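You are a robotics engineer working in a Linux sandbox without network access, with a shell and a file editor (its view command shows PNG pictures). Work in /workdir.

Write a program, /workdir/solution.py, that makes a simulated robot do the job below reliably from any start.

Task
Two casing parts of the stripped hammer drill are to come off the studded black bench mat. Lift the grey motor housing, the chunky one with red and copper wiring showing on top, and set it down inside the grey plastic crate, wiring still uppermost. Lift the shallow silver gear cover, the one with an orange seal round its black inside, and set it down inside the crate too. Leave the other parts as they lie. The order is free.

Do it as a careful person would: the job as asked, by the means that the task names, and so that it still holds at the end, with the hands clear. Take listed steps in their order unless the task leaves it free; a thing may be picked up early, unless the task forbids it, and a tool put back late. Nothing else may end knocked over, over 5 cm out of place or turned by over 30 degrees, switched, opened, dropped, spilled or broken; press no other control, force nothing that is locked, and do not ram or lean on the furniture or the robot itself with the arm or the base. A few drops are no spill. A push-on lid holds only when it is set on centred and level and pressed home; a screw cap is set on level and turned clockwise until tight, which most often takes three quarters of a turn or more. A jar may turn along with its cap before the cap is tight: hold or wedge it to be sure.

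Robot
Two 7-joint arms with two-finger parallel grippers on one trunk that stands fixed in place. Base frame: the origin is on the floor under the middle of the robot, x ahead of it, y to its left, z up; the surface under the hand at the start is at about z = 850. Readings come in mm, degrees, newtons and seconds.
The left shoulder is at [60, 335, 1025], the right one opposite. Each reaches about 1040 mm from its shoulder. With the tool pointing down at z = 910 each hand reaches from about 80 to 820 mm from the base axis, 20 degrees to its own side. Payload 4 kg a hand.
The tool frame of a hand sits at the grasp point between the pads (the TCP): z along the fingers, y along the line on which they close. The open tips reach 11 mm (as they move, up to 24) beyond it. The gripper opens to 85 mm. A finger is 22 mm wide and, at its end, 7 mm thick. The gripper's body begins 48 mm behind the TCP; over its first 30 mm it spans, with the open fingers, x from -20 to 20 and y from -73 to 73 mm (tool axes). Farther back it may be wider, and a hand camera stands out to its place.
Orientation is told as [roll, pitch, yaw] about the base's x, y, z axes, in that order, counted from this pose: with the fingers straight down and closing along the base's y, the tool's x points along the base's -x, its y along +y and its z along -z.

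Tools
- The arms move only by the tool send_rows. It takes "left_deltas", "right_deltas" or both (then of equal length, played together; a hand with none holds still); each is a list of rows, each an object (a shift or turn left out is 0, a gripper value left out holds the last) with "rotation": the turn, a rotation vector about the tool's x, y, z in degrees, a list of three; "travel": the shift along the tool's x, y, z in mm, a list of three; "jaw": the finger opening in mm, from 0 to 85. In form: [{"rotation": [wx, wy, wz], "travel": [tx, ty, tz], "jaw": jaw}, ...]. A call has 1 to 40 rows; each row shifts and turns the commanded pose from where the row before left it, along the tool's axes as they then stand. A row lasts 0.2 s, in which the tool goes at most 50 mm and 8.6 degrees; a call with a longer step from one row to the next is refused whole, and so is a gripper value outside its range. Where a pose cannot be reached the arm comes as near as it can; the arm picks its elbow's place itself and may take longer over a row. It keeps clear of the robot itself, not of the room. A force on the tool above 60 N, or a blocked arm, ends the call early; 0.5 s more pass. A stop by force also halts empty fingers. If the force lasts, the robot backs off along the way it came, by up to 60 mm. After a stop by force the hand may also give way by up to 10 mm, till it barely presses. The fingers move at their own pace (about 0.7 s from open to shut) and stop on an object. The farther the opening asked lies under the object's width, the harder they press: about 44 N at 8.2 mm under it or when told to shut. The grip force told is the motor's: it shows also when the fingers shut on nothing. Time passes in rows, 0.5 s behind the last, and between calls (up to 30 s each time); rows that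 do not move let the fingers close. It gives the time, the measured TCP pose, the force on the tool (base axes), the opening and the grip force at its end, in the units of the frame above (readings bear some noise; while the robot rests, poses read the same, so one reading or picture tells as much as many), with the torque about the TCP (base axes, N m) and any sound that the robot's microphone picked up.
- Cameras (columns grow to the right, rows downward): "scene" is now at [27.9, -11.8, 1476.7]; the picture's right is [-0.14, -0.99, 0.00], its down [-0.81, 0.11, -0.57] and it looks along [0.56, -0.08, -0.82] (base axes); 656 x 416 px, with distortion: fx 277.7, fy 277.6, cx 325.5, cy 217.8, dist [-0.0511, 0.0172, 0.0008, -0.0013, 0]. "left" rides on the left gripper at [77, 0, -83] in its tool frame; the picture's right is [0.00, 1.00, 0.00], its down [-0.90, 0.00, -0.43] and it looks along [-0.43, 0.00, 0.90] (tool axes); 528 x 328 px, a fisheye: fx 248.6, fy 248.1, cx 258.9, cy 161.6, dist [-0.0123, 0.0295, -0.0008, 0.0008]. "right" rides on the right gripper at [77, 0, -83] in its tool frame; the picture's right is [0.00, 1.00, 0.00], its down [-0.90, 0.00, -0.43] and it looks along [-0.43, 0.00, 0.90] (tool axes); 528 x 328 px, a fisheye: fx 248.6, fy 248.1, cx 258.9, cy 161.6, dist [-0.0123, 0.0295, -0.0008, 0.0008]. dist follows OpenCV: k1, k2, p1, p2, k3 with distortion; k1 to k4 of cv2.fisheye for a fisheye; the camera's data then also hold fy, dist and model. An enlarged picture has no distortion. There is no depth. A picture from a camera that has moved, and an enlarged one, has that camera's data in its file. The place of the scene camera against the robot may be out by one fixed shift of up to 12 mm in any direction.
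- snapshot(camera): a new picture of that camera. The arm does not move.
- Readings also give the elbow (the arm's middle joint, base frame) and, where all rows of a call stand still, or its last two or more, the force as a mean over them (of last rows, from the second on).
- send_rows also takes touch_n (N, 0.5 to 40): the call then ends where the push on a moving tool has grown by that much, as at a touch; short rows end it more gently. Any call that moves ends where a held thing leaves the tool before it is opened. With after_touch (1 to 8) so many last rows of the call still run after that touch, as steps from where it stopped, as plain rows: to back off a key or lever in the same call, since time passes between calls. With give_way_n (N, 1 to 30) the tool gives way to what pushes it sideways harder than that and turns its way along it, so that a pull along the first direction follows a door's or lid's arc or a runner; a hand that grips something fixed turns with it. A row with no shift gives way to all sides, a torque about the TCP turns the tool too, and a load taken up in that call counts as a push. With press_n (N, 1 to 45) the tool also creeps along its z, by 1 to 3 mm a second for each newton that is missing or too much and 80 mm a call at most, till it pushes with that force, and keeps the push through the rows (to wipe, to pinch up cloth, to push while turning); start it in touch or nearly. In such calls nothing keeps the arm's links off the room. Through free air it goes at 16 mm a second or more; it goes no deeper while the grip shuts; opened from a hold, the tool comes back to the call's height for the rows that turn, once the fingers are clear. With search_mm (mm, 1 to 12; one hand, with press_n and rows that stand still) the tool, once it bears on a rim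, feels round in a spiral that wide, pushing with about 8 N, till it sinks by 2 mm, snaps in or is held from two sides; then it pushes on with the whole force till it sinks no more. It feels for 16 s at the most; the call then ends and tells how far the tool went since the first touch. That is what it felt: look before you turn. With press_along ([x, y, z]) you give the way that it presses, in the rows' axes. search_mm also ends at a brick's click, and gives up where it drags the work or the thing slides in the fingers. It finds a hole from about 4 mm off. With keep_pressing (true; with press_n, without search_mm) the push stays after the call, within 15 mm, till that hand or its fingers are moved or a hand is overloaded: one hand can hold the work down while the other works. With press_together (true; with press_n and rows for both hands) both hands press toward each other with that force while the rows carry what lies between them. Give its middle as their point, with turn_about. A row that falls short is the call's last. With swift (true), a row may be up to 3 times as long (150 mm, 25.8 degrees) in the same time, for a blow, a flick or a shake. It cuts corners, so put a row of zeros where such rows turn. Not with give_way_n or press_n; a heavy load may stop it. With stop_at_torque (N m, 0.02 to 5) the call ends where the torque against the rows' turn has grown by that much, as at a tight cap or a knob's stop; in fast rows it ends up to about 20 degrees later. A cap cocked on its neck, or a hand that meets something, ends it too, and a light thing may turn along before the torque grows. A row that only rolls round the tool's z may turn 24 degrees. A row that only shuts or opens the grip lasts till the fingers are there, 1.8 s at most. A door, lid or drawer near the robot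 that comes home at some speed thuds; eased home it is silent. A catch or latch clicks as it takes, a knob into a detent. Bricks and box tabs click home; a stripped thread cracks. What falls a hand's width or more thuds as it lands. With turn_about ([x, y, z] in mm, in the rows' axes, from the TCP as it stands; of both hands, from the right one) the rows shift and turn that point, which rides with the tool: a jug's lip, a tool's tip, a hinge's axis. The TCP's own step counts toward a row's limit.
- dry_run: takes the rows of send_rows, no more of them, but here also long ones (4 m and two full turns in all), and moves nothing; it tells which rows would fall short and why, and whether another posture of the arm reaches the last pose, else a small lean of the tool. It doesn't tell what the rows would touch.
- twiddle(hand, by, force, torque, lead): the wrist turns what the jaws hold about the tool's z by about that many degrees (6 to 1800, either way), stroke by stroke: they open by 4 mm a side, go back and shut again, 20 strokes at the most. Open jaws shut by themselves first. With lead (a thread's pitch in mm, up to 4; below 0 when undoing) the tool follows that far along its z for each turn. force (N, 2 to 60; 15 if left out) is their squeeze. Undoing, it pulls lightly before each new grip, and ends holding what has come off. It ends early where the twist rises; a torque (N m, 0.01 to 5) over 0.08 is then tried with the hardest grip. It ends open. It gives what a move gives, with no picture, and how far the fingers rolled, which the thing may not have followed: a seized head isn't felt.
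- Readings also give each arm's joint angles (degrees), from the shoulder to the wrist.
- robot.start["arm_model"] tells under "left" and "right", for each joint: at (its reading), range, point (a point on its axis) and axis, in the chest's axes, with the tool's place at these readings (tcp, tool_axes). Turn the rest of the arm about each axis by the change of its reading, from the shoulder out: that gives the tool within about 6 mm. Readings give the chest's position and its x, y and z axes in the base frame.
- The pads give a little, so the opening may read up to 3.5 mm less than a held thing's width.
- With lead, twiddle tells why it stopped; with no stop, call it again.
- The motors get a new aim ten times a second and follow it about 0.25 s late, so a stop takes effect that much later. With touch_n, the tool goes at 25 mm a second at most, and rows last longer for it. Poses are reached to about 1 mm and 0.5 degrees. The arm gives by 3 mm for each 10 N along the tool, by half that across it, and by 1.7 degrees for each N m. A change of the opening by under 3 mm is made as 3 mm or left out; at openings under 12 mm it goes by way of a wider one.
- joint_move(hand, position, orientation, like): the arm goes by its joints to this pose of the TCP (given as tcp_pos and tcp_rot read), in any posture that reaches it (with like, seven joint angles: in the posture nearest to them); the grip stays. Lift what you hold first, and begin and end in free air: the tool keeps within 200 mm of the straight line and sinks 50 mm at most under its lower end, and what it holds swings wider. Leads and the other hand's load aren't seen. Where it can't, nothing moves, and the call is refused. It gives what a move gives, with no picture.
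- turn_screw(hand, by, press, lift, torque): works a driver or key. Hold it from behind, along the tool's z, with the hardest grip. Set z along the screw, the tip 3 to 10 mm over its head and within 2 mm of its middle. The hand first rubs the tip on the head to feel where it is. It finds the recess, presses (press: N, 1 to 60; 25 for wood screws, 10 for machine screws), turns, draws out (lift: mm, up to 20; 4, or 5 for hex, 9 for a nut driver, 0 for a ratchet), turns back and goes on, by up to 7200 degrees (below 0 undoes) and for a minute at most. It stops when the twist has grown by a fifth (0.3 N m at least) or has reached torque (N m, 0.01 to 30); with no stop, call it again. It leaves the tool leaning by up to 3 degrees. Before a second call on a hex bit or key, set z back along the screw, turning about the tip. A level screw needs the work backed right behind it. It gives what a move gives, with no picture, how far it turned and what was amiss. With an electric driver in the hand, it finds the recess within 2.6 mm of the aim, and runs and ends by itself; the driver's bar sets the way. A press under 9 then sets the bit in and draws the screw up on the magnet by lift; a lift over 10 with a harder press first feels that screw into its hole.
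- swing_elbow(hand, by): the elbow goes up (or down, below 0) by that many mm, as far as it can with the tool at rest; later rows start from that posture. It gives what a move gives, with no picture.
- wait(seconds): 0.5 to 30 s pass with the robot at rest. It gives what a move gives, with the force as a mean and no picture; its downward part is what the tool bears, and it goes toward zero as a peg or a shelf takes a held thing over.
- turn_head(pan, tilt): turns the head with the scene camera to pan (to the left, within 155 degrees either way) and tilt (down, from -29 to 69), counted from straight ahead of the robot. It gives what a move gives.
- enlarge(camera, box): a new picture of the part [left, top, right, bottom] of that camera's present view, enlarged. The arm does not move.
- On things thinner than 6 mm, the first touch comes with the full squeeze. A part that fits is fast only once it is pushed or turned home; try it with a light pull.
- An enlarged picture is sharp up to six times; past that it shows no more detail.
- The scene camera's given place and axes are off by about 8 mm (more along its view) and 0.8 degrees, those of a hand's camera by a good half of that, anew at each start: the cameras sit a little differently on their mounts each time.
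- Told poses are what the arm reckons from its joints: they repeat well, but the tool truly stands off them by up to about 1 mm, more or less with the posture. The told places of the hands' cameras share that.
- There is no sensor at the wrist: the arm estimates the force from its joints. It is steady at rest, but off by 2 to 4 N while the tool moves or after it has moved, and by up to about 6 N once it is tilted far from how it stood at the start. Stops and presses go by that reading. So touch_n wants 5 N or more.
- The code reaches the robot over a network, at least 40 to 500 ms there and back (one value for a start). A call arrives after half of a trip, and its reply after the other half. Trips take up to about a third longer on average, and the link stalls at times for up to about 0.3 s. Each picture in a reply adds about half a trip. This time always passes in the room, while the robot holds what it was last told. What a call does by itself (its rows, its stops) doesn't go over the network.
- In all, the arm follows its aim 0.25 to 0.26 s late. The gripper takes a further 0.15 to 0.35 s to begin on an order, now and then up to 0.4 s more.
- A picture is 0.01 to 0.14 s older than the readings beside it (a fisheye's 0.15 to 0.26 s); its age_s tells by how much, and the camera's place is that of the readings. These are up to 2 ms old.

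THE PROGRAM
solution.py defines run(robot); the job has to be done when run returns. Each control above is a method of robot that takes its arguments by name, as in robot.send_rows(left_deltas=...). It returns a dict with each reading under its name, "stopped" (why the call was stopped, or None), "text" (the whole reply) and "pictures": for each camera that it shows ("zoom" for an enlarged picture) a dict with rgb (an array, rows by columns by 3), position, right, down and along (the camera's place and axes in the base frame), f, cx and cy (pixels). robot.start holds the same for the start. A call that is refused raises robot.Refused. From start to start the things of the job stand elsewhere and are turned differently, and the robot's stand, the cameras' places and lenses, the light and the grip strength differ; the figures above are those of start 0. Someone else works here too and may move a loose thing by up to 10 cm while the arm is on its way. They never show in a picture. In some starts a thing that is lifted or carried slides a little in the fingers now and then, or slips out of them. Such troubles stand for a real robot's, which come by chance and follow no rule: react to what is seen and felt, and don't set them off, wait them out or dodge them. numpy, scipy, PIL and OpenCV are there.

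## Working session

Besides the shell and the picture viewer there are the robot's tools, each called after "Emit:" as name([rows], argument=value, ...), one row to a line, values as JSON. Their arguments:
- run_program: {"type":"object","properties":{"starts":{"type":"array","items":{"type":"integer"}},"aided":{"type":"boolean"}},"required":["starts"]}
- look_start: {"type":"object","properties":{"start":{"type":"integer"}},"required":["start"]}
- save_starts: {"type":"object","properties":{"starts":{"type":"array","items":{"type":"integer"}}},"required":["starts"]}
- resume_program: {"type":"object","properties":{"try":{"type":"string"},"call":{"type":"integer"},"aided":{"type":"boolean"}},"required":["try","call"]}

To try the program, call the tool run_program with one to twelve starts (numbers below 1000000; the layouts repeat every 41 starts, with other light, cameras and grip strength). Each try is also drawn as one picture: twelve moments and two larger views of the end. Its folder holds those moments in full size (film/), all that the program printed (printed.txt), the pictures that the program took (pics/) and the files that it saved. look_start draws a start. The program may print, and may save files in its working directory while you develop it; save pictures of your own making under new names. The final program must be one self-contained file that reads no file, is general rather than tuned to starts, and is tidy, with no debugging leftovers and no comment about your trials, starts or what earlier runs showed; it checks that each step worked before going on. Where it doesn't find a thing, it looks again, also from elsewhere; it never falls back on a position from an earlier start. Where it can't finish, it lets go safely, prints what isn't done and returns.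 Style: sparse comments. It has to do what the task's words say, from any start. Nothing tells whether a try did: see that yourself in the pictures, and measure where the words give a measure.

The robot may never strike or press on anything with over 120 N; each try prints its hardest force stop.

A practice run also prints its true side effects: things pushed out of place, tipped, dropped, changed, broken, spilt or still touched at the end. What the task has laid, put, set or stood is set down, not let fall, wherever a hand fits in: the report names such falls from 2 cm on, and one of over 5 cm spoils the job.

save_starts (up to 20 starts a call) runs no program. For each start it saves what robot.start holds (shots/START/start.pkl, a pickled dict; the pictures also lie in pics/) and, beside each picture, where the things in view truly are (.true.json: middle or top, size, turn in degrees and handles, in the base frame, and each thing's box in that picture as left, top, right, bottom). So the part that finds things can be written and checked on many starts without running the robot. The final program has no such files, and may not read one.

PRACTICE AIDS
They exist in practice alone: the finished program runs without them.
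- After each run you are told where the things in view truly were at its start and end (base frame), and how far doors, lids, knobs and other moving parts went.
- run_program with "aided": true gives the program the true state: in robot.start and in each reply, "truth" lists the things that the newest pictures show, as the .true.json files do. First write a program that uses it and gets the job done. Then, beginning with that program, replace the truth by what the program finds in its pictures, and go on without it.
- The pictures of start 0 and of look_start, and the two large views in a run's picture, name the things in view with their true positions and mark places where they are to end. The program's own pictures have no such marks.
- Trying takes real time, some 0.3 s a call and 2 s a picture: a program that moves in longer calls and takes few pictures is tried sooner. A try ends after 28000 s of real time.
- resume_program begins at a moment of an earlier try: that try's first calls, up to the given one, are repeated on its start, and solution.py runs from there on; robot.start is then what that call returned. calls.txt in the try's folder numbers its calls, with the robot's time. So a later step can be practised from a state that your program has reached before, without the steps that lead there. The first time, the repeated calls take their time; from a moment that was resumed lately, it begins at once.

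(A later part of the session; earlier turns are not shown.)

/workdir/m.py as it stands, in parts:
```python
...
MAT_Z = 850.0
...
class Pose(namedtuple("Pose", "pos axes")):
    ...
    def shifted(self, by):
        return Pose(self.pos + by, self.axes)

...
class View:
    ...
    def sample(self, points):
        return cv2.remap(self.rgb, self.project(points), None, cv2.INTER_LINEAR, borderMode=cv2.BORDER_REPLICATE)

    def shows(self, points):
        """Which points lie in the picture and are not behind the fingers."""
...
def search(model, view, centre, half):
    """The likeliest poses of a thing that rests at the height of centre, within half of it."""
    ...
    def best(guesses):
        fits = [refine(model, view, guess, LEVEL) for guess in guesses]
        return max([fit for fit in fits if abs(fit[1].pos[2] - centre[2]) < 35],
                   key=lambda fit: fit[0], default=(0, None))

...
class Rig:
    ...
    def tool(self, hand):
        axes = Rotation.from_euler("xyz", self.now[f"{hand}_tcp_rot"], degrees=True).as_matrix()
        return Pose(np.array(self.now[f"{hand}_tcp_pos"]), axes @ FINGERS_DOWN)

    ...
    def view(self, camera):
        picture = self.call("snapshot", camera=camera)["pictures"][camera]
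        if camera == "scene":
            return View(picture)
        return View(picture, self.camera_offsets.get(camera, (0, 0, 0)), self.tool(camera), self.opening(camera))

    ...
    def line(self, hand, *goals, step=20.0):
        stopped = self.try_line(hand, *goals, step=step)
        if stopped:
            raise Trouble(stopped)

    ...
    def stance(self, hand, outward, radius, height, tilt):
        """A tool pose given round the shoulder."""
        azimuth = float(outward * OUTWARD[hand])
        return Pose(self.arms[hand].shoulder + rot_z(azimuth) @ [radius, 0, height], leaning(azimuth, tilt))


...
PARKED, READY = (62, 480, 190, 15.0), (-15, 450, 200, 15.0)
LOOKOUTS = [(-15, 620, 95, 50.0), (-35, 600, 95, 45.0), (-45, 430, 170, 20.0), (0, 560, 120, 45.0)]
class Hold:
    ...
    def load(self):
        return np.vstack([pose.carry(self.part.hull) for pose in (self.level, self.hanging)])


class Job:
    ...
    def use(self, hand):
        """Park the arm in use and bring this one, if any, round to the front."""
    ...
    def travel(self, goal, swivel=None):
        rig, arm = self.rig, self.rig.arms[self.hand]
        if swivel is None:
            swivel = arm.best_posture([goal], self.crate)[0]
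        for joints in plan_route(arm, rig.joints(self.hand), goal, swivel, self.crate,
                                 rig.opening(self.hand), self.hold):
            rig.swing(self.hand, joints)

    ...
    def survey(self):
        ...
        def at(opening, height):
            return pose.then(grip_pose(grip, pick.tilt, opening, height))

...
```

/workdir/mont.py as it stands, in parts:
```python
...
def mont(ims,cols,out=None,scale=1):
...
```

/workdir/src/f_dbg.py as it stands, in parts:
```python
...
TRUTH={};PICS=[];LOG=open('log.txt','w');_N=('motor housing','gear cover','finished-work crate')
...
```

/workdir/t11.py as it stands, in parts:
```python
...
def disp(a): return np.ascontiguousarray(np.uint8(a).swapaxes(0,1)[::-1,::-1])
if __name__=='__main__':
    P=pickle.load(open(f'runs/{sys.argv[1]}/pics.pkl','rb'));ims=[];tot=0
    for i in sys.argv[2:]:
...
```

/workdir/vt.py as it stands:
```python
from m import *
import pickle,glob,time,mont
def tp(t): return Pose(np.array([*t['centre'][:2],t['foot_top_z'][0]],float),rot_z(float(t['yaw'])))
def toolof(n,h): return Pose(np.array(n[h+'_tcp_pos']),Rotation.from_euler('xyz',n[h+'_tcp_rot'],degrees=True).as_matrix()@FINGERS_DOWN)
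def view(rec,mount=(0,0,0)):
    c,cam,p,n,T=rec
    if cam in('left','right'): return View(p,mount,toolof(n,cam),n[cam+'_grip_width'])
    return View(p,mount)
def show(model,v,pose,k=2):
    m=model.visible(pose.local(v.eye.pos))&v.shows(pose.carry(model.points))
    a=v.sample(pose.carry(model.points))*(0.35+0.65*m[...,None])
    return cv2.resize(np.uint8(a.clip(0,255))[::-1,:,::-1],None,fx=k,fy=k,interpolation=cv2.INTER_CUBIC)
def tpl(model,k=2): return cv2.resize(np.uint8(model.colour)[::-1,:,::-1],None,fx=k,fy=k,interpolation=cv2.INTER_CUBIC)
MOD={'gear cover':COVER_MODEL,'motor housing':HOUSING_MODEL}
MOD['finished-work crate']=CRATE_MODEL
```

View /workdir/v/a.png

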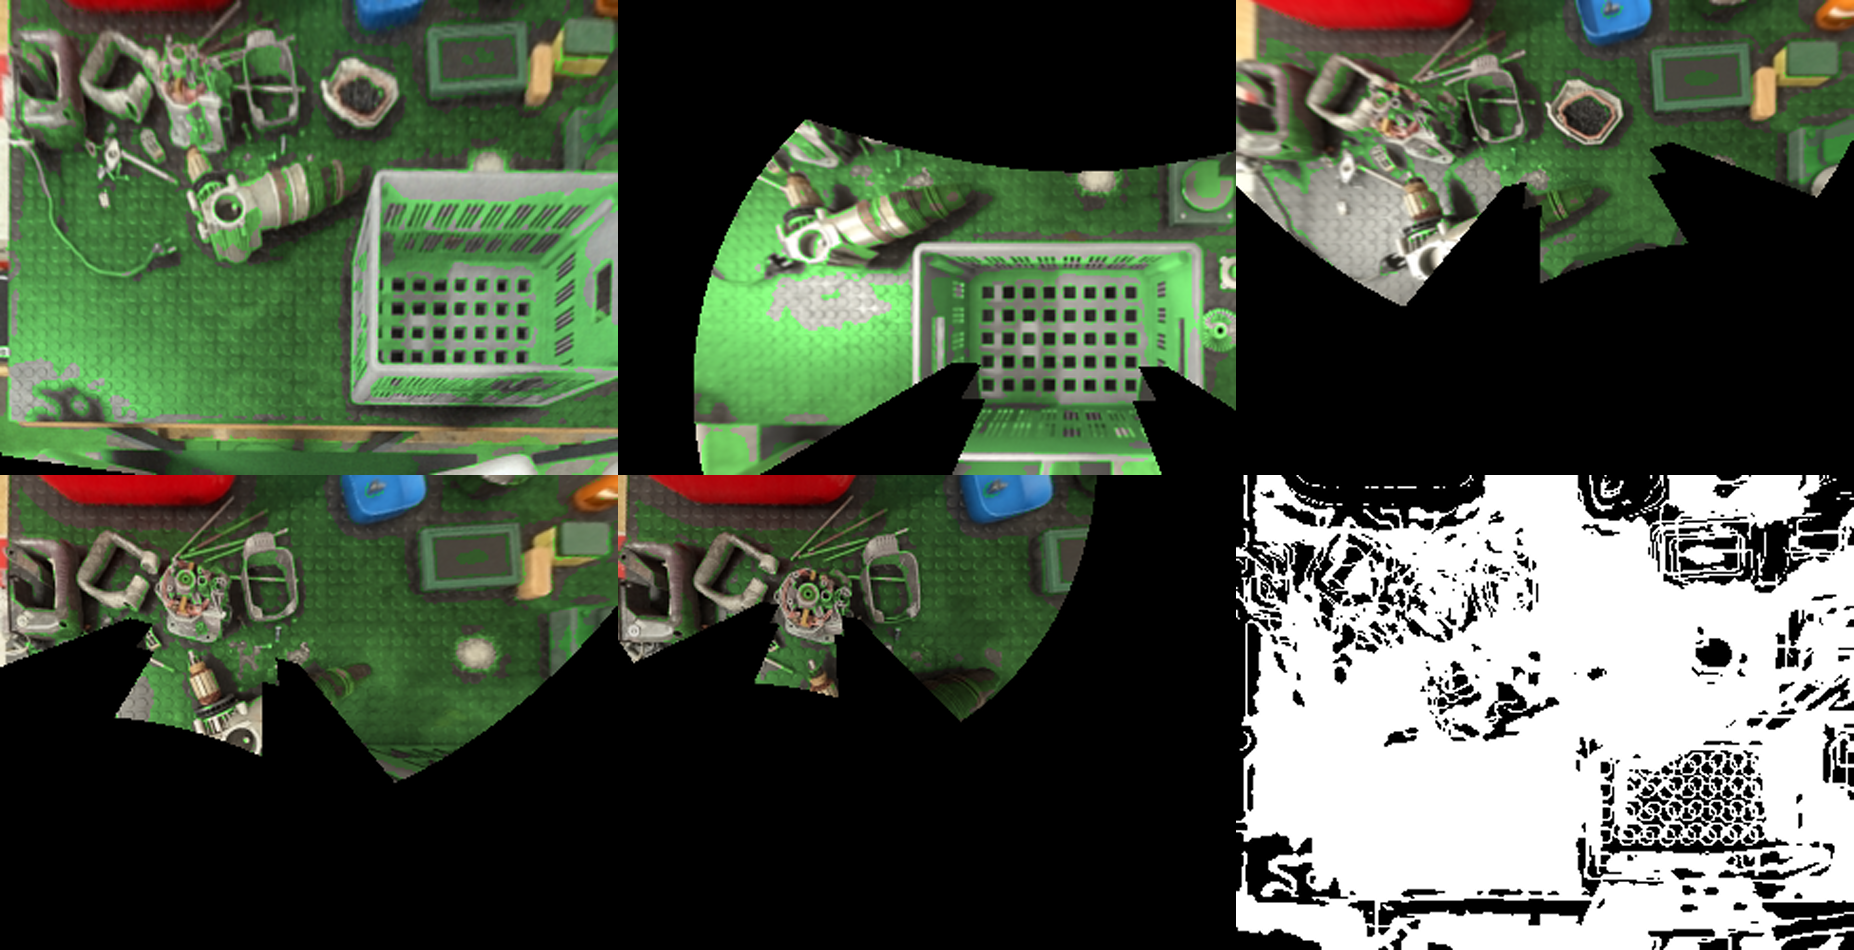

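```bash
cd /workdir && cat > src/f_exp.py <<'E'
def run(robot):
    for t in robot.start.get('truth') or []: TRUTH[t['name']]=t
    job=Job(robot);rig=job.rig;job.survey()
    for h in('right','left'):
        job.use(h)
        for st in(READY,LOOKOUTS[0]):
            job.travel(rig.stance(h,*st));T=rig.tool(h)
            for k in(0,1,2,3):
                if k: rig.line(h,T.shifted(T.axes[:,1]*25*k+np.array([-8.*k,0,0])))
                rig.view(h)
    _pk.dump(PICS,open('pics.pkl','wb'))
E
cat m.py src/f_dbg.py src/f_exp.py > solution.py
```

```text
(no output)
```

Emit:
run_program(starts=[0,13,8,19], aided=true)

```text
start 0: the program ran to its end; ended at 81 s after 44 calls; force stops 0; side effects: none; picture: runs/032_start0/film.png
truly, at the start (base frame, mm): motor housing middle [822.0, 186.0, 894.0], turned -90.0 degrees; parts crate top [390.0, -330.0, 862.0], turned -90.0 degrees; gear cover middle [849.0, -136.0, 865.0], turned -120.0 degrees; finished-work crate middle [390.0, -330.0, 935.0], turned -90.0 degrees; hammer cord middle [580.0, 426.0, 862.0]; small digital scale tare button middle [389.0, 635.0, 759.0], slid to -0.0 (shut 0.0, open 2.0); cord clamp middle [654.0, 380.0, 853.0], turned -90.0 degrees; small digital scale middle [475.0, 690.0, 749.0], turned -90.0 degrees; hammer plug middle [537.0, 265.0, 866.0], turned -60.0 degrees; oval bearing flange middle [739.0, 359.0, 856.0], turned -90.0 degrees; wired suppressor middle [765.0, 395.0, 857.0], turned -90.0 degrees; hammer rear handle middle [828.0, 484.0, 879.0], turned -90.0 degrees; long hex bolt middle [718.0, 283.0, 856.0], turned -116.0 degrees; hammer trigger middle [843.0, 443.0, 883.0], slid to -0.0 (shut 0.0, open 5.0); rubber grommet middle [794.0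, 364.0, 857.0], turned -62.0 degrees; hammer gear case middle [620.0, 6.0, 894.0], turned -67.0 degrees
truly, at the end (base frame, mm): motor housing middle [822.0, 186.0, 894.0], turned -90.0 degrees; parts crate top [390.0, -330.0, 862.0], turned -90.0 degrees; gear cover middle [849.0, -136.0, 865.0], turned -120.0 degrees; crank gear in the case middle [564.0, 106.0, 917.0], turned to -0.0 degrees (shut 0.0, open 360.0); hammer gear case middle [620.0, 6.0, 894.0], turned -67.0 degrees; hammer armature middle [646.0, 159.0, 893.0], turned to -0.0 degrees (shut 0.0, open 360.0); flange screw middle [692.0, -2.0, 856.0], turned 115.0 degrees; flange screw middle [742.0, 44.0, 856.0], turned 94.0 degrees; hammer plug middle [537.0, 265.0, 866.0], turned -60.0 degrees; flange screw middle [767.0, 13.0, 856.0], turned 178.0 degrees; flange screw middle [791.0, 86.0, 856.0], turned -150.0 degrees; wire snap ring middle [719.0, -86.0, 851.0], turned -90.0 degrees; long hex bolt middle [718.0, 283.0, 856.0], turned -116.0 degrees; ribbed clamp block middle [759.0, 277.0, 858.0], turned -90.0 degrees; scorched armature middle [320.0, -850.0, 871.0], turned -90.0 degrees; new armature middle [395.0, -850.0, 871.0], turned -90.0 degrees
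truly, parts that move: small digital scale tare button slides from 0 (shut) to 2 (open) mm: -0 at the start, -0 to -0 on the way, -0 at the end; hammer trigger slides from 0 (shut) to 5 (open) mm: -0 at the start, -0 to -0 on the way, -0 at the end; crank gear in the case turns from 0 (shut) to 360 (open) degrees: -0 at the start, -0 to -0 on the way, -0 at the end; ball bearing started in its seat slides from 0 (shut) to 6 (open) mm: 0 at the start, 0 to 0 on the way, 0 at the end; fuse test key slides from 0 (shut) to 2 (open) mm: -0 at the start, -0 to -0 on the way, -0 at the end; press ram slides from 0 (shut) to 32 (open) mm: 0 at the start, 0 to 0 on the way, 0 at the end; hammer armature turns from 0 (shut) to 360 (open) degrees: -0 at the start, -0 to -0 on the way, -0 at the end; bit case lid turns from 0 (shut) to 170 (open) degrees: -0 at the start, -0 to -0 on the way, -0 at the end

start 13: the program ran to its end; ended at 79 s after 44 calls; force stops 0; side effects: none; picture: runs/032_start13/film.png
truly, at the start (base frame, mm): motor housing middle [872.0, 136.0, 894.0], turned -90.0 degrees; parts crate top [366.0, -290.0, 862.0], turned 88.0 degrees; gear cover middle [921.0, -174.0, 865.0], turned 86.0 degrees; finished-work crate middle [366.0, -290.0, 935.0], turned 88.0 degrees; small digital scale tare button middle [439.0, 585.0, 759.0], slid to -0.0 (shut 0.0, open 2.0); hammer cord middle [630.0, 376.0, 862.0]; hammer gear case middle [670.0, -44.0, 894.0], turned -67.0 degrees; crank gear in the case middle [614.0, 56.0, 917.0], turned to -0.0 degrees (shut 0.0, open 360.0); small digital scale middle [525.0, 640.0, 749.0], turned -90.0 degrees
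truly, at the end (base frame, mm): motor housing middle [872.0, 136.0, 894.0], turned -90.0 degrees; parts crate top [366.0, -290.0, 862.0], turned 88.0 degrees; gear cover middle [921.0, -174.0, 865.0], turned 86.0 degrees; crank gear in the case middle [614.0, 56.0, 917.0], turned to -0.0 degrees (shut 0.0, open 360.0); hammer armature middle [696.0, 109.0, 893.0], turned to -0.0 degrees (shut 0.0, open 360.0); hammer gear case middle [670.0, -44.0, 894.0], turned -67.0 degrees; hammer plug middle [587.0, 215.0, 866.0], turned -60.0 degrees; flange screw middle [742.0, -52.0, 856.0], turned 115.0 degrees; flange screw middle [792.0, -6.0, 856.0], turned 94.0 degrees; long hex bolt middle [768.0, 233.0, 856.0], turned -116.0 degrees; ribbed clamp block middle [809.0, 227.0, 858.0], turned -90.0 degrees; flange screw middle [841.0, 36.0, 856.0], turned -150.0 degrees; 27 mm case screw middle [752.0, 295.0, 854.0], turned 81.0 degrees; flange screw middle [817.0, -37.0, 856.0], turned 178.0 degrees; cord clamp middle [704.0, 330.0, 853.0], turned -90.0 degrees; oval bearing flange middle [789.0, 309.0, 856.0], turned -90.0 degrees
truly, parts that move: small digital scale tare button slides from 0 (shut) to 2 (open) mm: -0 at the start, -0 to -0 on the way, -0 at the end; crank gear in the case turns from 0 (shut) to 360 (open) degrees: -0 at the start, -0 to -0 on the way, -0 at the end; ball bearing started in its seat slides from 0 (shut) to 6 (open) mm: 0 at the start, 0 to 0 on the way, 0 at the end; hammer armature turns from 0 (shut) to 360 (open) degrees: -0 at the start, -0 to -0 on the way, -0 at the end; bit case lid turns from 0 (shut) to 170 (open) degrees: -0 at the start, -0 to -0 on the way, -0 at the end; press ram slides from 0 (shut) to 32 (open) mm: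 0 at the start, 0 to 0 on the way, 0 at the end

start 8: the program ran to its end; ended at 78 s after 44 calls; force stops 0; side effects: none; picture: runs/032_start8/film.png
truly, at the start (base frame, mm): motor housing middle [872.0, 236.0, 894.0], turned -90.0 degrees; parts crate top [376.0, -302.0, 862.0], turned 92.0 degrees; gear cover middle [928.0, -97.0, 865.0], turned 70.0 degrees; finished-work crate middle [376.0, -302.0, 935.0], turned 92.0 degrees; hammer cord middle [630.0, 476.0, 862.0]; small digital scale tare button middle [439.0, 685.0, 759.0], slid to -0.0 (shut 0.0, open 2.0); small digital scale middle [525.0, 740.0, 749.0], turned -90.0 degrees; face gear middle [455.0, -610.0, 857.0], turned -90.0 degrees; press ram middle [740.0, -570.0, 1042.0], slid to 0.0 (shut 0.0, open 32.0); cord clamp middle [704.0, 430.0, 853.0], turned -90.0 degrees; hammer plug middle [587.0, 315.0, 866.0], turned -60.0 degrees; ball bearing started in its seat middle [575.0, -650.0, 872.0], slid to 0.0 (shut 0.0, open 6.0); motor end shield middle [575.0, -650.0, 860.0], turned -90.0 degrees; 22 mm case screw middle [758.0, 435.0, 854.0], turned -22.0 degrees; 24 mm case screw middle [758.0, 418.0, 854.0], turned -143.0 degrees; 27 mm case screw middle [752.0, 395.0, 854.0], turned 81.0 degrees
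truly, at the end (base frame, mm): motor housing middle [872.0, 236.0, 894.0], turned -90.0 degrees; parts crate top [376.0, -302.0, 862.0], turned 92.0 degrees; gear cover middle [928.0, -97.0, 865.0], turned 70.0 degrees; crank gear in the case middle [614.0, 156.0, 917.0], turned to -0.0 degrees (shut 0.0, open 360.0); hammer gear case middle [670.0, 56.0, 894.0], turned -67.0 degrees; hammer armature middle [696.0, 209.0, 893.0], turned to -0.0 degrees (shut 0.0, open 360.0); flange screw middle [742.0, 48.0, 856.0], turned 115.0 degrees; flange screw middle [792.0, 94.0, 856.0], turned 94.0 degrees; hammer plug middle [587.0, 315.0, 866.0], turned -60.0 degrees; flange screw middle [817.0, 63.0, 856.0], turned 178.0 degrees; flange screw middle [841.0, 136.0, 856.0], turned -150.0 degrees; scorched armature middle [370.0, -800.0, 871.0], turned -90.0 degrees; grease brush middle [295.0, -820.0, 858.0], turned -90.0 degrees; new armature middle [445.0, -800.0, 871.0], turned -90.0 degrees; long hex bolt middle [768.0, 333.0, 856.0], turned -116.0 degrees; ribbed clamp block middle [809.0, 327.0, 858.0], turned -90.0 degrees
truly, parts that move: small digital scale tare button slides from 0 (shut) to 2 (open) mm: -0 at the start, -0 to -0 on the way, -0 at the end; press ram slides from 0 (shut) to 32 (open) mm: 0 at the start, 0 to 0 on the way, 0 at the end; ball bearing started in its seat slides from 0 (shut) to 6 (open) mm: 0 at the start, 0 to 0 on the way, 0 at the end; crank gear in the case turns from 0 (shut) to 360 (open) degrees: -0 at the start, -0 to -0 on the way, -0 at the end; bit case lid turns from 0 (shut) to 170 (open) degrees: -0 at the start, -0 to -0 on the way, -0 at the end; hammer armature turns from 0 (shut) to 360 (open) degrees: -0 at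 the start, -0 to -0 on the way, -0 at the end; press lever turns from 0 (shut) to 140 (open) degrees: -0 at the start, -0 to -0 on the way, -0 at the end

start 19: the program ran to its end; ended at 74 s after 44 calls; force stops 0; side effects: none; picture: runs/032_start19/film.png
truly, at the start (base frame, mm): motor housing middle [872.0, 186.0, 894.0], turned -90.0 degrees; parts crate top [440.0, -330.0, 862.0], turned -90.0 degrees; gear cover middle [947.0, -132.0, 865.0], turned -84.0 degrees; finished-work crate middle [440.0, -330.0, 935.0], turned -90.0 degrees; hammer cord middle [630.0, 426.0, 862.0]; small digital scale tare button middle [439.0, 635.0, 759.0], slid to -0.0 (shut 0.0, open 2.0); small digital scale middle [525.0, 690.0, 749.0], turned -90.0 degrees; cord clamp middle [704.0, 380.0, 853.0], turned -90.0 degrees; hammer plug middle [587.0, 265.0, 866.0], turned -60.0 degrees; hammer gear case middle [670.0, 6.0, 894.0], turned -67.0 degrees; 22 mm case screw middle [758.0, 385.0, 854.0], turned -22.0 degrees; face gear middle [455.0, -660.0, 857.0], turned -90.0 degrees; press ram middle [740.0, -620.0, 1042.0], slid to 0.0 (shut 0.0, open 32.0); crank gear in the case middle [614.0, 106.0, 917.0], turned to -0.0 degrees (shut 0.0, open 360.0); 27 mm case screw middle [752.0, 345.0, 854.0], turned 81.0 degrees
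truly, at the end (base frame, mm): motor housing middle [872.0, 186.0, 894.0], turned -90.0 degrees; parts crate top [440.0, -330.0, 862.0], turned -90.0 degrees; gear cover middle [947.0, -132.0, 865.0], turned -84.0 degrees; crank gear in the case middle [614.0, 106.0, 917.0], turned to -0.0 degrees (shut 0.0, open 360.0); hammer gear case middle [670.0, 6.0, 894.0], turned -67.0 degrees; hammer armature middle [696.0, 159.0, 893.0], turned to -0.0 degrees (shut 0.0, open 360.0); hammer plug middle [587.0, 265.0, 866.0], turned -60.0 degrees; flange screw middle [742.0, -2.0, 856.0], turned 115.0 degrees; flange screw middle [792.0, 44.0, 856.0], turned 94.0 degrees; flange screw middle [817.0, 13.0, 856.0], turned 178.0 degrees; flange screw middle [841.0, 86.0, 856.0], turned -150.0 degrees; wire snap ring middle [769.0, -86.0, 851.0], turned -90.0 degrees; long hex bolt middle [768.0, 283.0, 856.0], turned -116.0 degrees; scorched armature middle [370.0, -850.0, 871.0], turned -90.0 degrees; ribbed clamp block middle [809.0, 277.0, 858.0], turned -90.0 degrees; grease brush middle [295.0, -870.0, 858.0], turned -90.0 degrees
truly, parts that move: small digital scale tare button slides from 0 (shut) to 2 (open) mm: -0 at the start, -0 to -0 on the way, -0 at the end; press ram slides from 0 (shut) to 32 (open) mm: 0 at the start, 0 to 0 on the way, 0 at the end; crank gear in the case turns from 0 (shut) to 360 (open) degrees: -0 at the start, -0 to -0 on the way, -0 at the end; hammer armature turns from 0 (shut) to 360 (open) degrees: -0 at the start, -0 to -0 on the way, -0 at the end; bit case lid turns from 0 (shut) to 170 (open) degrees: -0 at the start, -0 to -0 on the way, -0 at the end
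```

```bash
cd /workdir && cat > t12.py <<'E'
from vt import *
import sys
CELL=5.0
def relief(views,win=2.5):
    """Points of the surface that these pictures, taken side by side, agree on."""
    eye=views[0].eye.pos;H=eye[2]-MAT_Z
    pitch=H/180
    y,x=np.mgrid[-1.3*H:1.3*H:pitch,-1.0*H:1.4*H:pitch]
    rays=np.dstack([x,y,np.full_like(x,-H)])
    def texture(view,points):
        g=np.log(view.sample(points).mean(-1)+15)
        g=cv2.GaussianBlur(g,(0,0),0.7)-cv2.GaussianBlur(g,(0,0),3)
        return g/np.sqrt(cv2.GaussianBlur(g*g,(0,0),3)+0.012**2)
    first=texture(views[0],eye+rays);ok=views[0].shows(eye+rays)
    zs=np.arange(-18,200,6.0);cost=[]
    for z in zs:
        p=eye+rays*(1-z/H)
        cost.append(cv2.GaussianBlur(sum(np.minimum((texture(v,p)-first)**2,2) for v in views[1:])/len(views[1:]),(0,0),win))
    cost=np.array(cost);k=cost.argmin(0);best=cost.min(0)
    p=eye+rays*(1-zs[k]/H)[...,None]
    ok&=views[-1].shows(p)
    far=np.where(abs(zs[:,None,None]-zs[k])>25,cost,9).min(0)
    return p,ok,best,far,views[0].sample(eye+rays)
def disp(a): return np.ascontiguousarray(np.uint8(a).swapaxes(0,1)[::-1,::-1])
def colz(z,ok): return cv2.applyColorMap(np.uint8(((z+20)*255/150).clip(0,255)),cv2.COLORMAP_JET)*ok[...,None]
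if __name__=='__main__':
    P=pickle.load(open(f'runs/{sys.argv[1]}/pics.pkl','rb'));ims=[]
    for g in range(4):
        V=[view(P[2+4*g+i][:5]) for i in (0,1,3)]
        t=time.time();p,ok,best,far,rgb=relief(V);print(time.time()-t,V[0].eye.pos,np.percentile(best[ok],[10,50,90]))
        ims+=[disp(rgb[...,::-1]*ok[...,None]),disp(colz(p[...,2]-MAT_Z,ok)),disp(colz(p[...,2]-MAT_Z,ok&(best<0.5)&(best<0.7*far)))]
    mont.mont([cv2.resize(i,(468,432)) for i in ims[:6]+ims[6:]],6,'v/a.png',0.68)
E
python t12.py 032_start13
```

```text
1.571167230606079 [ 544.9 -199.8 1325.7] [0.02594847 0.12339315 0.33045226]
1.2570338249206543 [ 644.4 -173.8 1232.8] [0.05480685 0.1287746  0.340672  ]
1.2835609912872314 [ 546.6  198.8 1324.1] [0.04870453 0.1431986  0.49878198]
1.1502728462219238 [ 645.4  172.1 1231.5] [0.05685275 0.16908066 0.43884107]
```

View /workdir/v/a.png

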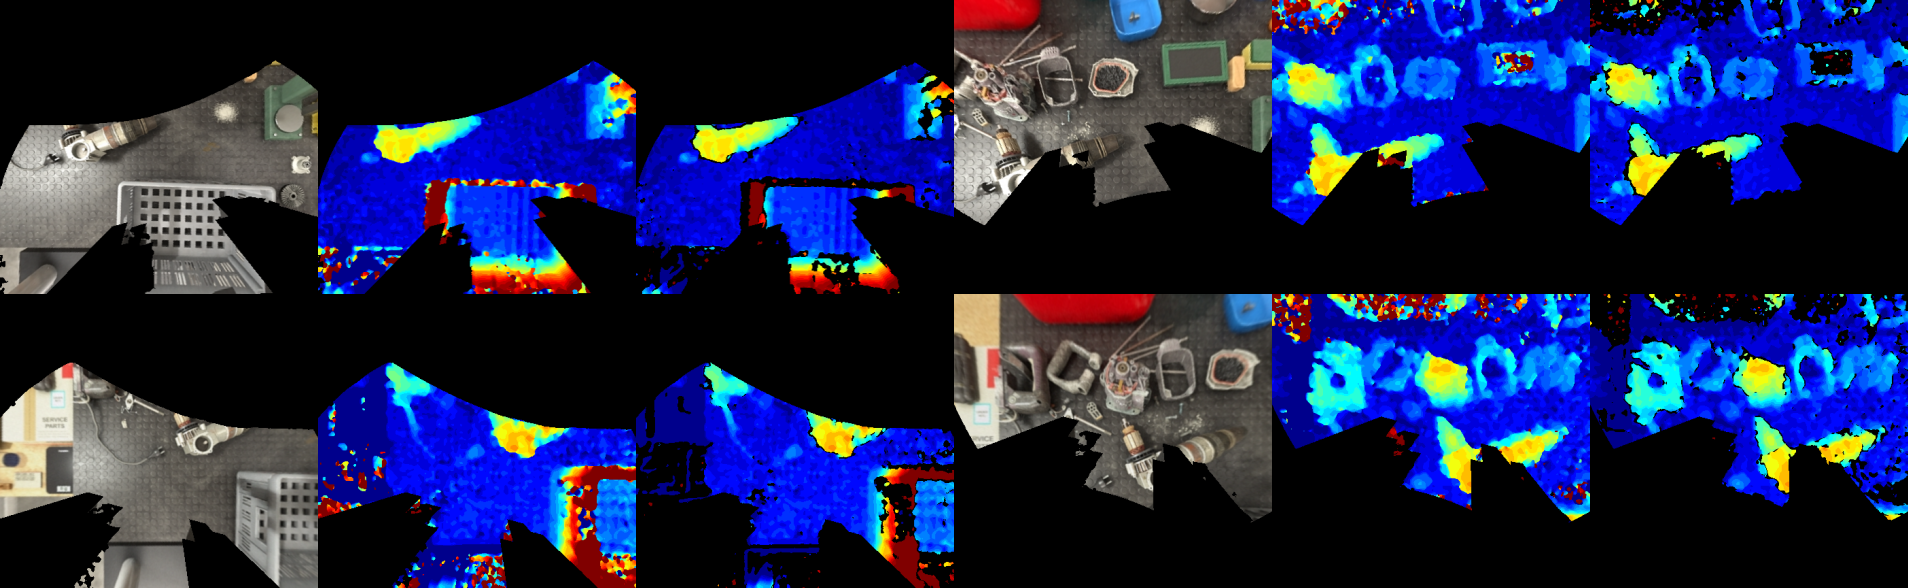

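```bash
cd /workdir && cat > t13.py <<'E'
from vt import *
import sys
from scipy import ndimage
CLUTTER_H=100
def surface(views):
    """Points of the surface on which these pictures, taken side by side, agree."""
    def texture(view, points):
        level = np.log(view.sample(points).mean(-1) + 15)
        level = cv2.GaussianBlur(level, (0, 0), 0.7) - cv2.GaussianBlur(level, (0, 0), 3)
        return level / np.sqrt(cv2.GaussianBlur(level ** 2, (0, 0), 3) + 0.012 ** 2)

    eye = views[0].eye.pos
    y, x = np.mgrid[-1.3:1.3:1 / 180, -1.0:1.4:1 / 180]
    rays = np.dstack([x, y, np.full_like(x, -1)])
    heights = np.arange(-24, 200, 6.0)
    depths = eye[2] - MAT_Z - heights
    wanted = texture(views[0], eye + rays)
    misfits = np.array([cv2.GaussianBlur(np.mean([np.minimum((texture(view, eye + rays * depth) - wanted) ** 2, 2)
                                                  for view in views[1:]], 0), (0, 0), 2.5) for depth in depths])
    best, least = misfits.argmin(0), misfits.min(0)
    rival = np.where(abs(heights[:, None, None] - heights[best]) > 25, misfits, 9).min(0)
    points = eye + rays * depths[best][..., None]
    sure = (least < 0.5) & (least < 0.7 * rival) & (best > 0) & views[0].shows(points) & views[-1].shows(points)
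    return points[cv2.erode(np.uint8(sure), np.ones((3, 3))) > 0]
CELL=8.0
Y,X=np.mgrid[-700:650:CELL,100:1100:CELL]
def add(H,pts):
    low=pts[abs(pts[:,2]-MAT_Z)<16]
    A=lambda p:np.column_stack([p[:,:2],np.ones(len(p))])
    for _ in range(3):
        c=np.linalg.lstsq(A(low),low[:,2],rcond=None)[0];low=low[low[:,2]-A(low)@c<5]
    h=pts[:,2]-A(pts)@c;print(np.round([c[0]*1000,c[1]*1000,c@[*low[:,:2].mean(0),1]],1),end=' ')
    i=np.int32(np.round((pts[:,:2]-[X[0,0],Y[0,0]])/CELL));k=((i>=0)&(i<X.shape[::-1])).all(1)
    np.fmax.at(H,(i[k,1],i[k,0]),h[k])
def disp(a): return np.ascontiguousarray(np.uint8(a).swapaxes(0,1)[::-1,::-1])
def colz(z): return cv2.applyColorMap(np.uint8(((np.nan_to_num(z)+10)*255/130).clip(0,255)),cv2.COLORMAP_JET)*~np.isnan(z)[...,None]
if __name__=='__main__':
    ims=[]
    for r in sys.argv[1:]:
        P=pickle.load(open(f'runs/{r}/pics.pkl','rb'));H=np.full(X.shape,np.nan);S=[]
        for g in range(4):
            S.append(surface([view(P[2+4*g+i][:5]) for i in (0,1,3)]));add(H,S[-1])
        print();pickle.dump(S,open(f'runs/{r}/surf.pkl','wb'))
        ims.append(cv2.resize(disp(colz(H)),None,fx=4,fy=4,interpolation=cv2.INTER_NEAREST))
    mont.mont(ims,2,'v/a.png',1)
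E
python t13.py 032_start0 032_start13 032_start8 032_start19
```

```text
[ -3.7  -9.5 843.7] [ -5.6  -6.9 841.5] [-11.1  -4.4 850.5] [-13.4   5.9 844.7] 
[-13.1  -1.5 841.2] [-10.3   2.3 841.7] [-10.5  -3.9 846.9] [-13.3  -6.3 843.9] 
[  4.6  -2.2 847.1] [-16.6  -6.5 847.3] [-12.5  -2.5 847.5] [-10.3   3.9 845.8] 
[-11.9   2.5 846.6] [ -7.8   6.  845.4] [  1.3  -6.1 841. ] [  1.7  -8.4 846.5] 
```

View /workdir/v/a.png

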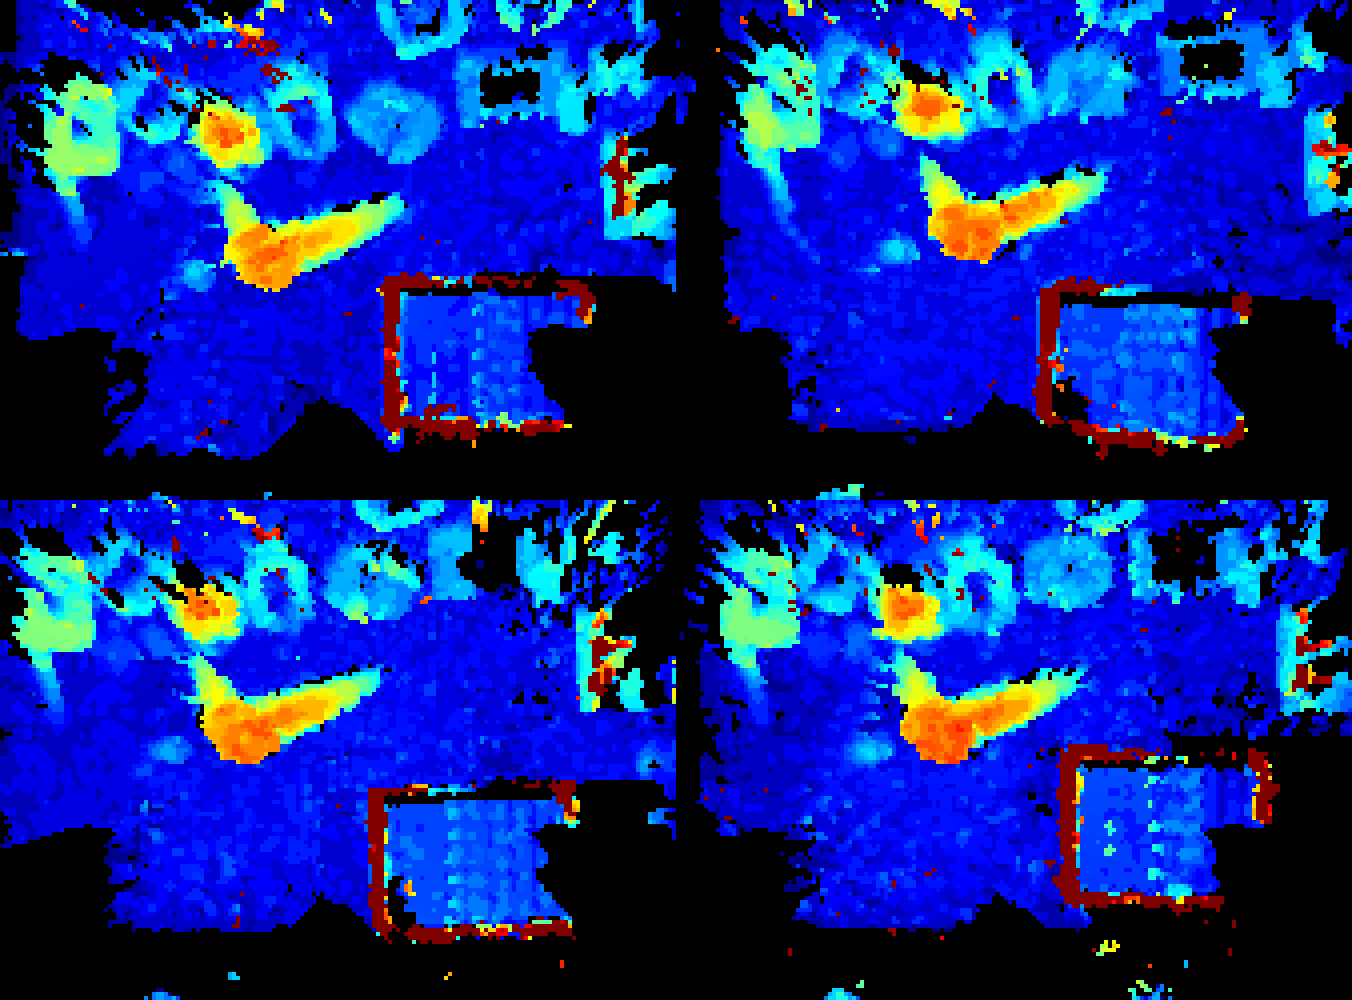

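```bash
cd /workdir && cp -r src src_v1 && python - <<'E'
import pickle,numpy as np,m,re,glob
s=pickle.load(open('shots/8/start.pkl','rb'))
print(s['arm_model']['right']['range'])
T={'motor':[],'gear ':[]};F={'motor':[],'gear ':[]}
for f in glob.glob('runs/02[4-9]_*/log.txt')+glob.glob('runs/03*/log.txt'):
    for l in open(f):
        k=re.match(r"   saw (motor|gear ) (\[.*?\]) (.*)",l)
        if not k: continue
        fits=eval(k[2]);e=re.search(r"'err', (\[.*?\]), (.*?)\)",l)
        if e and np.linalg.norm(eval(e[1])[:2])<15 and abs(float(e[2]))<8: T[k[1]].append(max(fits))
        else: F[k[1]].append((max(fits),f[5:-8],bool(e)))
for k in T: print(k,len(T[k]),np.percentile(T[k],[0,1,5,50,100]),sorted(F[k])[::-1][:12])
E
cat t4.py; python - <<'E'
import sys;sys.path.insert(0,'/workdir')
import json,glob
for s in range(40):
    f=glob.glob(f'/workdir/shots/{s}/**/*scene*.true.json',recursive=True)
    if not f: continue
    T=json.load(open(f[0]));T=T if isinstance(T,list) else T.get('things',T)
    d={t['name']:t for t in T}
    print(s,*[(*map(int,d[n]['centre'][:2]),int(d[n]['yaw'])) if n in d else None for n in('motor housing','gear cover','finished-work crate')],end=' | ' if s%2==0 else '\n')
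E
```

```text
[[-175.0, 175.0], [-126.0, 126.0], [-175.0, 175.0], [2.0, 145.0], [-175.0, 175.0], [-117.0, 117.0], [-175.0, 175.0]]
motor 151 [0.41 0.51 0.53 0.6  0.68] [(0.58, '031_start13', False), (0.54, '031_start13', False), (0.49, '026_start13', True), (0.49, '026_start13', False), (0.48, '026_start13', True), (0.48, '026_start13', True), (0.47, '026_start13', True), (0.46, '026_start13', True), (0.46, '026_start13', True), (0.45, '026_start13', True), (0.45, '026_start13', True), (0.45, '026_start13', True)]
gear  329 [0.59 0.63 0.66 0.7  0.81] [(0.72, '026_start8', True), (0.37, '026_start13', False), (0.36, '026_start13', False), (0.36, '026_start13', False), (0.35, '026_start13', False), (0.34, '026_start13', False), (0.34, '026_start13', False), (0.33, '026_start13', False), (0.33, '026_start13', False), (0.33, '026_start13', False), (0.33, '026_start13', False), (0.3, '026_start13', False)]
from m import *
import json,pickle,glob
def load(s):
    st=pickle.load(open(f'shots/{s}/start.pkl','rb'));T={}
    for f in glob.glob(f'shots/{s}/pics/*.true.json'):
        j=json.load(open(f))
        for t in (j if isinstance(j,list) else j['things']): T[t['name']]=t
    return st,T
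def pose(t): return Pose(np.array([*t['centre'][:2],t['foot_top_z'][0]],float),rot_z(float(t['yaw'])))
if __name__=='__main__':
  for s in range(40):
    if s==20: continue
    st,T=load(s)
    if 'motor housing' not in T or 'finished-work crate' not in T: print(s,'-');continue
    arms=[Arm(st,h) for h in OUTWARD];p=pose(T['motor housing']);cr=pose(T['finished-work crate'])
    try:
        pk,sp=choose_pick(arms,HOUSING,p,cr,None)
        print(s,p.pos,pk.arm.name,pk.tilt,pk.swivel,round(pk.score,1),round(float(pk.arm.shoulder_torque(pk.arm.inverse(pk.tool,pk.swivel),10.5)),1),len(sp.margin),sp.margin[0].round(1))
    except Trouble as e: print(s,p.pos,e)
0 (822, 186, -90) (849, -136, -120) (390, -330, -90) | 1 (872, 186, -90) (924, -123, 95) (440, -330, -90)
2 (772, 236, -90) (778, -46, -90) (409, -325, 178) | 3 (772, 186, -90) (790, -147, 29) (340, -330, -90)
4 (822, 186, -90) (848, -142, -87) (395, -355, 4) | 5 (872, 186, -90) (906, -124, -172) (475, -437, 177)
6 (822, 186, -90) (885, -127, 30) (390, -330, -90) | 7 (822, 236, -90) (828, -46, -90) (363, -343, 90)
8 (872, 236, -90) (928, -97, 70) (376, -302, 92) | 9 (872, 186, -90) (914, -141, -165) (459, -384, 12)
10 (822, 236, -90) (901, -85, -82) (395, -339, 8) | 11 (822, 186, -90) (884, -133, 71) (344, -362, -176)
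12 (772, 136, -90) (783, -191, 115) (340, -380, -90) | 13 (872, 136, -90) (921, -174, 86) (366, -290, 88)
14 (822, 136, -90) (839, -176, 105) (390, -380, -90) | 15 (822, 136, -90) (828, -146, -90) (437, -452, 9)
16 (822, 186, -90) (828, -96, -90) (331, -356, 89) | 17 (822, 236, -90) (896, -57, 176) (429, -304, 3)
18 (772, 186, -90) (813, -118, 10) (340, -330, -90) | 19 (872, 186, -90) (947, -132, -84) (440, -330, -90)
21 (772, 186, -90) (843, -140, 177) (340, -330, -90)
22 (822, 186, -90) (861, -137, -3) (390, -330, -90) | 23 (822, 186, -90) (863, -105, 5) (390, -330, -90)
24 (872, 186, -90) (954, -136, -97) (513, -391, 15) | 25 (772, 236, -90) (812, -98, -140) (340, -280, -90)
26 (822, 236, -90) (849, -90, -139) (390, -280, -90) | 27 (822, 186, -90) (850, -136, 88) (431, -354, -3)
28 (822, 236, -90) (841, -76, 101) (384, -353, 91) | 29 (872, 186, -90) (897, -142, -150) (440, -330, -90)
30 (822, 186, -90) (883, -138, -44) (397, -370, 173) | 31 (872, 186, -90) (907, -137, 166) (497, -397, 10)
32 (822, 186, -90) (860, -137, 163) (390, -330, -90) | 33 (822, 136, -90) (813, -198, 87) (390, -380, -90)
34 (822, 186, -90) (890, -137, -78) (390, -330, -90) | 35 (772, 136, -90) (782, -186, -169) (284, -234, -91)
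36 (872, 186, -90) (930, -117, -175) (406, -349, 2) | 37 (872, 136, -90) (882, -174, 174) (381, -292, -87)
38 (822, 186, -90) (828, -145, -73) (394, -415, 3) | 39 (822, 186, -90) (867, -141, -94) (390, -330, -90)
```

```bash
cd /workdir && grep -h -B1 "saw motor" runs/026_start13/log.txt | grep -v "^--" | sed "s/, ('gear.*//" | cut -c1-170 | sed -n '14,50p'; grep -h "saw motor" runs/02[2-9]_*/log.txt runs/03*/log.txt | grep -E "\[([0-9.]+, ){5}[0-9.]+\]" | grep err | cut -c1-130 | head -30
```

```text
   saw motor [0.57] ([869.6, 133.7, 850.1], -90.1) ('err', [-2.4, -2.3, 0.1], -0.1)
310.5 pic 30 left [('motor', [883.0, 132.0, 894.0], -86.0, 0)
   saw motor [0.61] ([880.3, 129.3, 850.0], -86.6) ('err', [-2.7, -2.7, -0.0], -0.6)
329.2 pic 31 left [('motor', [883.0, 132.0, 894.0], -86.0, 0)
   saw motor [0.59] ([880.5, 129.9, 849.8], -86.5) ('err', [-2.5, -2.1, -0.2], -0.5)
332.4 pic 32 left [('motor', [883.0, 132.0, 894.0], -86.0, 0)
   saw motor [0.58] ([880.3, 130.0, 850.8], -86.6) ('err', [-2.7, -2.0, 0.8], -0.6)
340.9 pic 33 left [('motor', [883.0, 132.0, 894.0], -86.0, 0)
   saw motor [0.58] ([880.9, 130.0, 850.0], -86.3) ('err', [-2.1, -2.0, 0.0], -0.3)
365.4 pic 36 left [('motor', [445.0, 61.0, 894.0], -156.0, 0)
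   saw motor [0.59] ([443.5, 62.6, 850.8], -155.9) ('err', [-1.5, 1.6, 0.8], 0.1)
374.1 pic 37 left [('motor', [445.0, 61.0, 894.0], -156.0, 0)
   saw motor [0.6] ([443.7, 60.7, 851.5], -155.6) ('err', [-1.3, -0.3, 1.5], 0.4)
377.3 pic 38 left [('motor', [445.0, 61.0, 894.0], -156.0, 0)
   saw motor [0.58] ([444.3, 61.0, 851.3], -155.1) ('err', [-0.7, -0.0, 1.3], 0.9)
385.7 pic 39 left [('motor', [445.0, 61.0, 894.0], -156.0, 0)
   saw motor [0.58] ([443.9, 60.6, 851.8], -155.3) ('err', [-1.1, -0.4, 1.8], 0.7)
396.6 pic 41 left [('motor', [352.0, 60.0, 892.0], -112.0, 153)
   saw motor [0.07, 0.35, 0.13, 0.11, 0.13, 0.12, 0.12, 0.07] None None
410.4 pic 42 left [('motor', [352.0, 60.0, 892.0], -112.0, 153)
   saw motor [0.09, 0.18, 0.24, 0.13, 0.17, 0.14] None None
420.6 pic 43 left [('motor', [352.0, 60.0, 892.0], -112.0, 153)
   saw motor [0.41, 0.48, 0.0, 0.0, 0.17, 0.23] ([918.6, -354.8, 860.0], -83.6) ('err', [566.6, -414.8, 49.0], 28.4)
428.2 pic 44 left [('motor', [352.0, 60.0, 892.0], -112.0, 153)
   saw motor [0.39, 0.4, 0.0, 0.0, 0.0, 0.13, 0.4, 0.4] ([929.8, -367.3, 842.9], -98.7) ('err', [577.8, -427.3, 31.9], 13.3)
434.6 pic 45 left [('motor', [352.0, 60.0, 892.0], -112.0, 153)
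   saw motor [0.0, 0.4, 0.46, 0.0, 0.0, 0.0, 0.37, 0.0] ([935.6, -371.2, 837.8], -98.3) ('err', [583.6, -431.2, 26.8], 13.7)
440.9 pic 46 left [('motor', [352.0, 60.0, 892.0], -112.0, 153)
   saw motor [0.0, 0.4, 0.47, 0.0, 0.49, 0.0, 0.4, 0.0] ([914.3, -348.5, 865.3], -29.6) ('err', [562.3, -408.5, 54.3], 82.4)
447.0 pic 47 left [('motor', [352.0, 60.0, 892.0], -112.0, 153)
   saw motor [0.0, 0.4, 0.47, 0.0, 0.0, 0.0, 0.4] ([926.0, -359.4, 854.7], -76.9) ('err', [574.0, -419.4, 43.7], 35.1)
453.6 pic 48 left [('motor', [352.0, 60.0, 892.0], -112.0, 153)
   saw motor [0.45, 0.4, 0.45, 0.0, 0.0, 0.0, 0.37, 0.39] ([924.9, -362.8, 847.5], -98.7) ('err', [572.9, -422.8, 36.5], 13.3)
461.4 pic 49 left [('motor', [352.0, 60.0, 892.0], -112.0, 153)
   saw motor [0.41, 0.4, 0.45, 0.0, 0.0, 0.0, 0.39, 0.41] ([933.3, -366.6, 845.8], -72.3) ('err', [581.3, -426.6, 34.8], 39.7)
468.2 pic 50 left [('motor', [352.0, 60.0, 892.0], -112.0, 153)
   saw motor [0.0, 0.39, 0.45, 0.0, 0.0, 0.21, 0.39, 0.0] ([914.5, -348.6, 864.4], -74.0) ('err', [562.5, -408.6, 53.4], 38.0)
   saw motor [0.6, 0.26, 0.22, 0.23, 0.22, 0.26] ([768.2, 188.6, 851.6], -90.7) ('err', [-3.8, 2.6, 1.6], -0.7)
   saw motor [0.56, 0.23, 0.18, 0.22, 0.24, 0.07] ([816.3, 185.6, 848.6], -90.6) ('err', [-5.7, -0.4, -1.4], -0.6)
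   saw motor [0.52, 0.28, 0.1, 0.24, 0.23, 0.23] ([871.1, 133.8, 847.3], -90.2) ('err', [-0.9, -2.2, -2.7], -0.2)
   saw motor [0.41, 0.48, 0.0, 0.0, 0.17, 0.23] ([918.6, -354.8, 860.0], -83.6) ('err', [566.6, -414.8, 49.0], 28.4)
   saw motor [0.39, 0.46, 0.0, 0.23, 0.15, 0.0] ([896.7, -332.6, 883.4], -72.6) ('err', [544.7, -392.6, 72.4], 39.4)
   saw motor [0.6, 0.25, 0.23, 0.15, 0.21, 0.22] ([771.7, 235.2, 849.4], -90.5) ('err', [-0.3, -0.8, -0.6], -0.5)
   saw motor [0.52, 0.29, 0.1, 0.23, 0.15, 0.23] ([867.5, 182.0, 849.4], -90.6) ('err', [-4.5, -4.0, -0.6], -0.6)
   saw motor [0.53, 0.27, 0.27, 0.18, 0.22, 0.13] ([868.3, 233.5, 851.4], -90.1) ('err', [-3.7, -2.5, 1.4], -0.1)
   saw motor [0.51, 0.27, 0.11, 0.24, 0.15, 0.23] ([870.2, 132.6, 847.0], -90.1) ('err', [-1.8, -3.4, -3.0], -0.1)
   saw motor [0.32, 0.39, 0.4, 0.29, 0.41, 0.32] ([473.1, 78.3, 875.1], -145.8) ('err', [-6.9, -9.7, 65.1], -6.8)
   saw motor [0.3, 0.38, 0.4, 0.29, 0.3, 0.3] ([900.1, -337.7, 867.5], -99.9) ('err', [420.1, -425.7, 57.5], 39.1)
   saw motor [0.28, 0.29, 0.39, 0.4, 0.32, 0.3] ([479.2, 96.0, 866.4], 179.2) ('err', [-0.8, 8.0, 56.4], -41.8)
   saw motor [0.61, 0.25, 0.21, 0.09, 0.21, 0.1] ([772.7, 235.5, 847.9], -90.2) ('err', [0.7, -0.5, -2.1], -0.2)
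   saw motor [0.6, 0.27, 0.23, 0.21, 0.26, 0.22] ([768.1, 188.5, 851.7], -90.9) ('err', [-3.9, 2.5, 1.7], -0.9)
```

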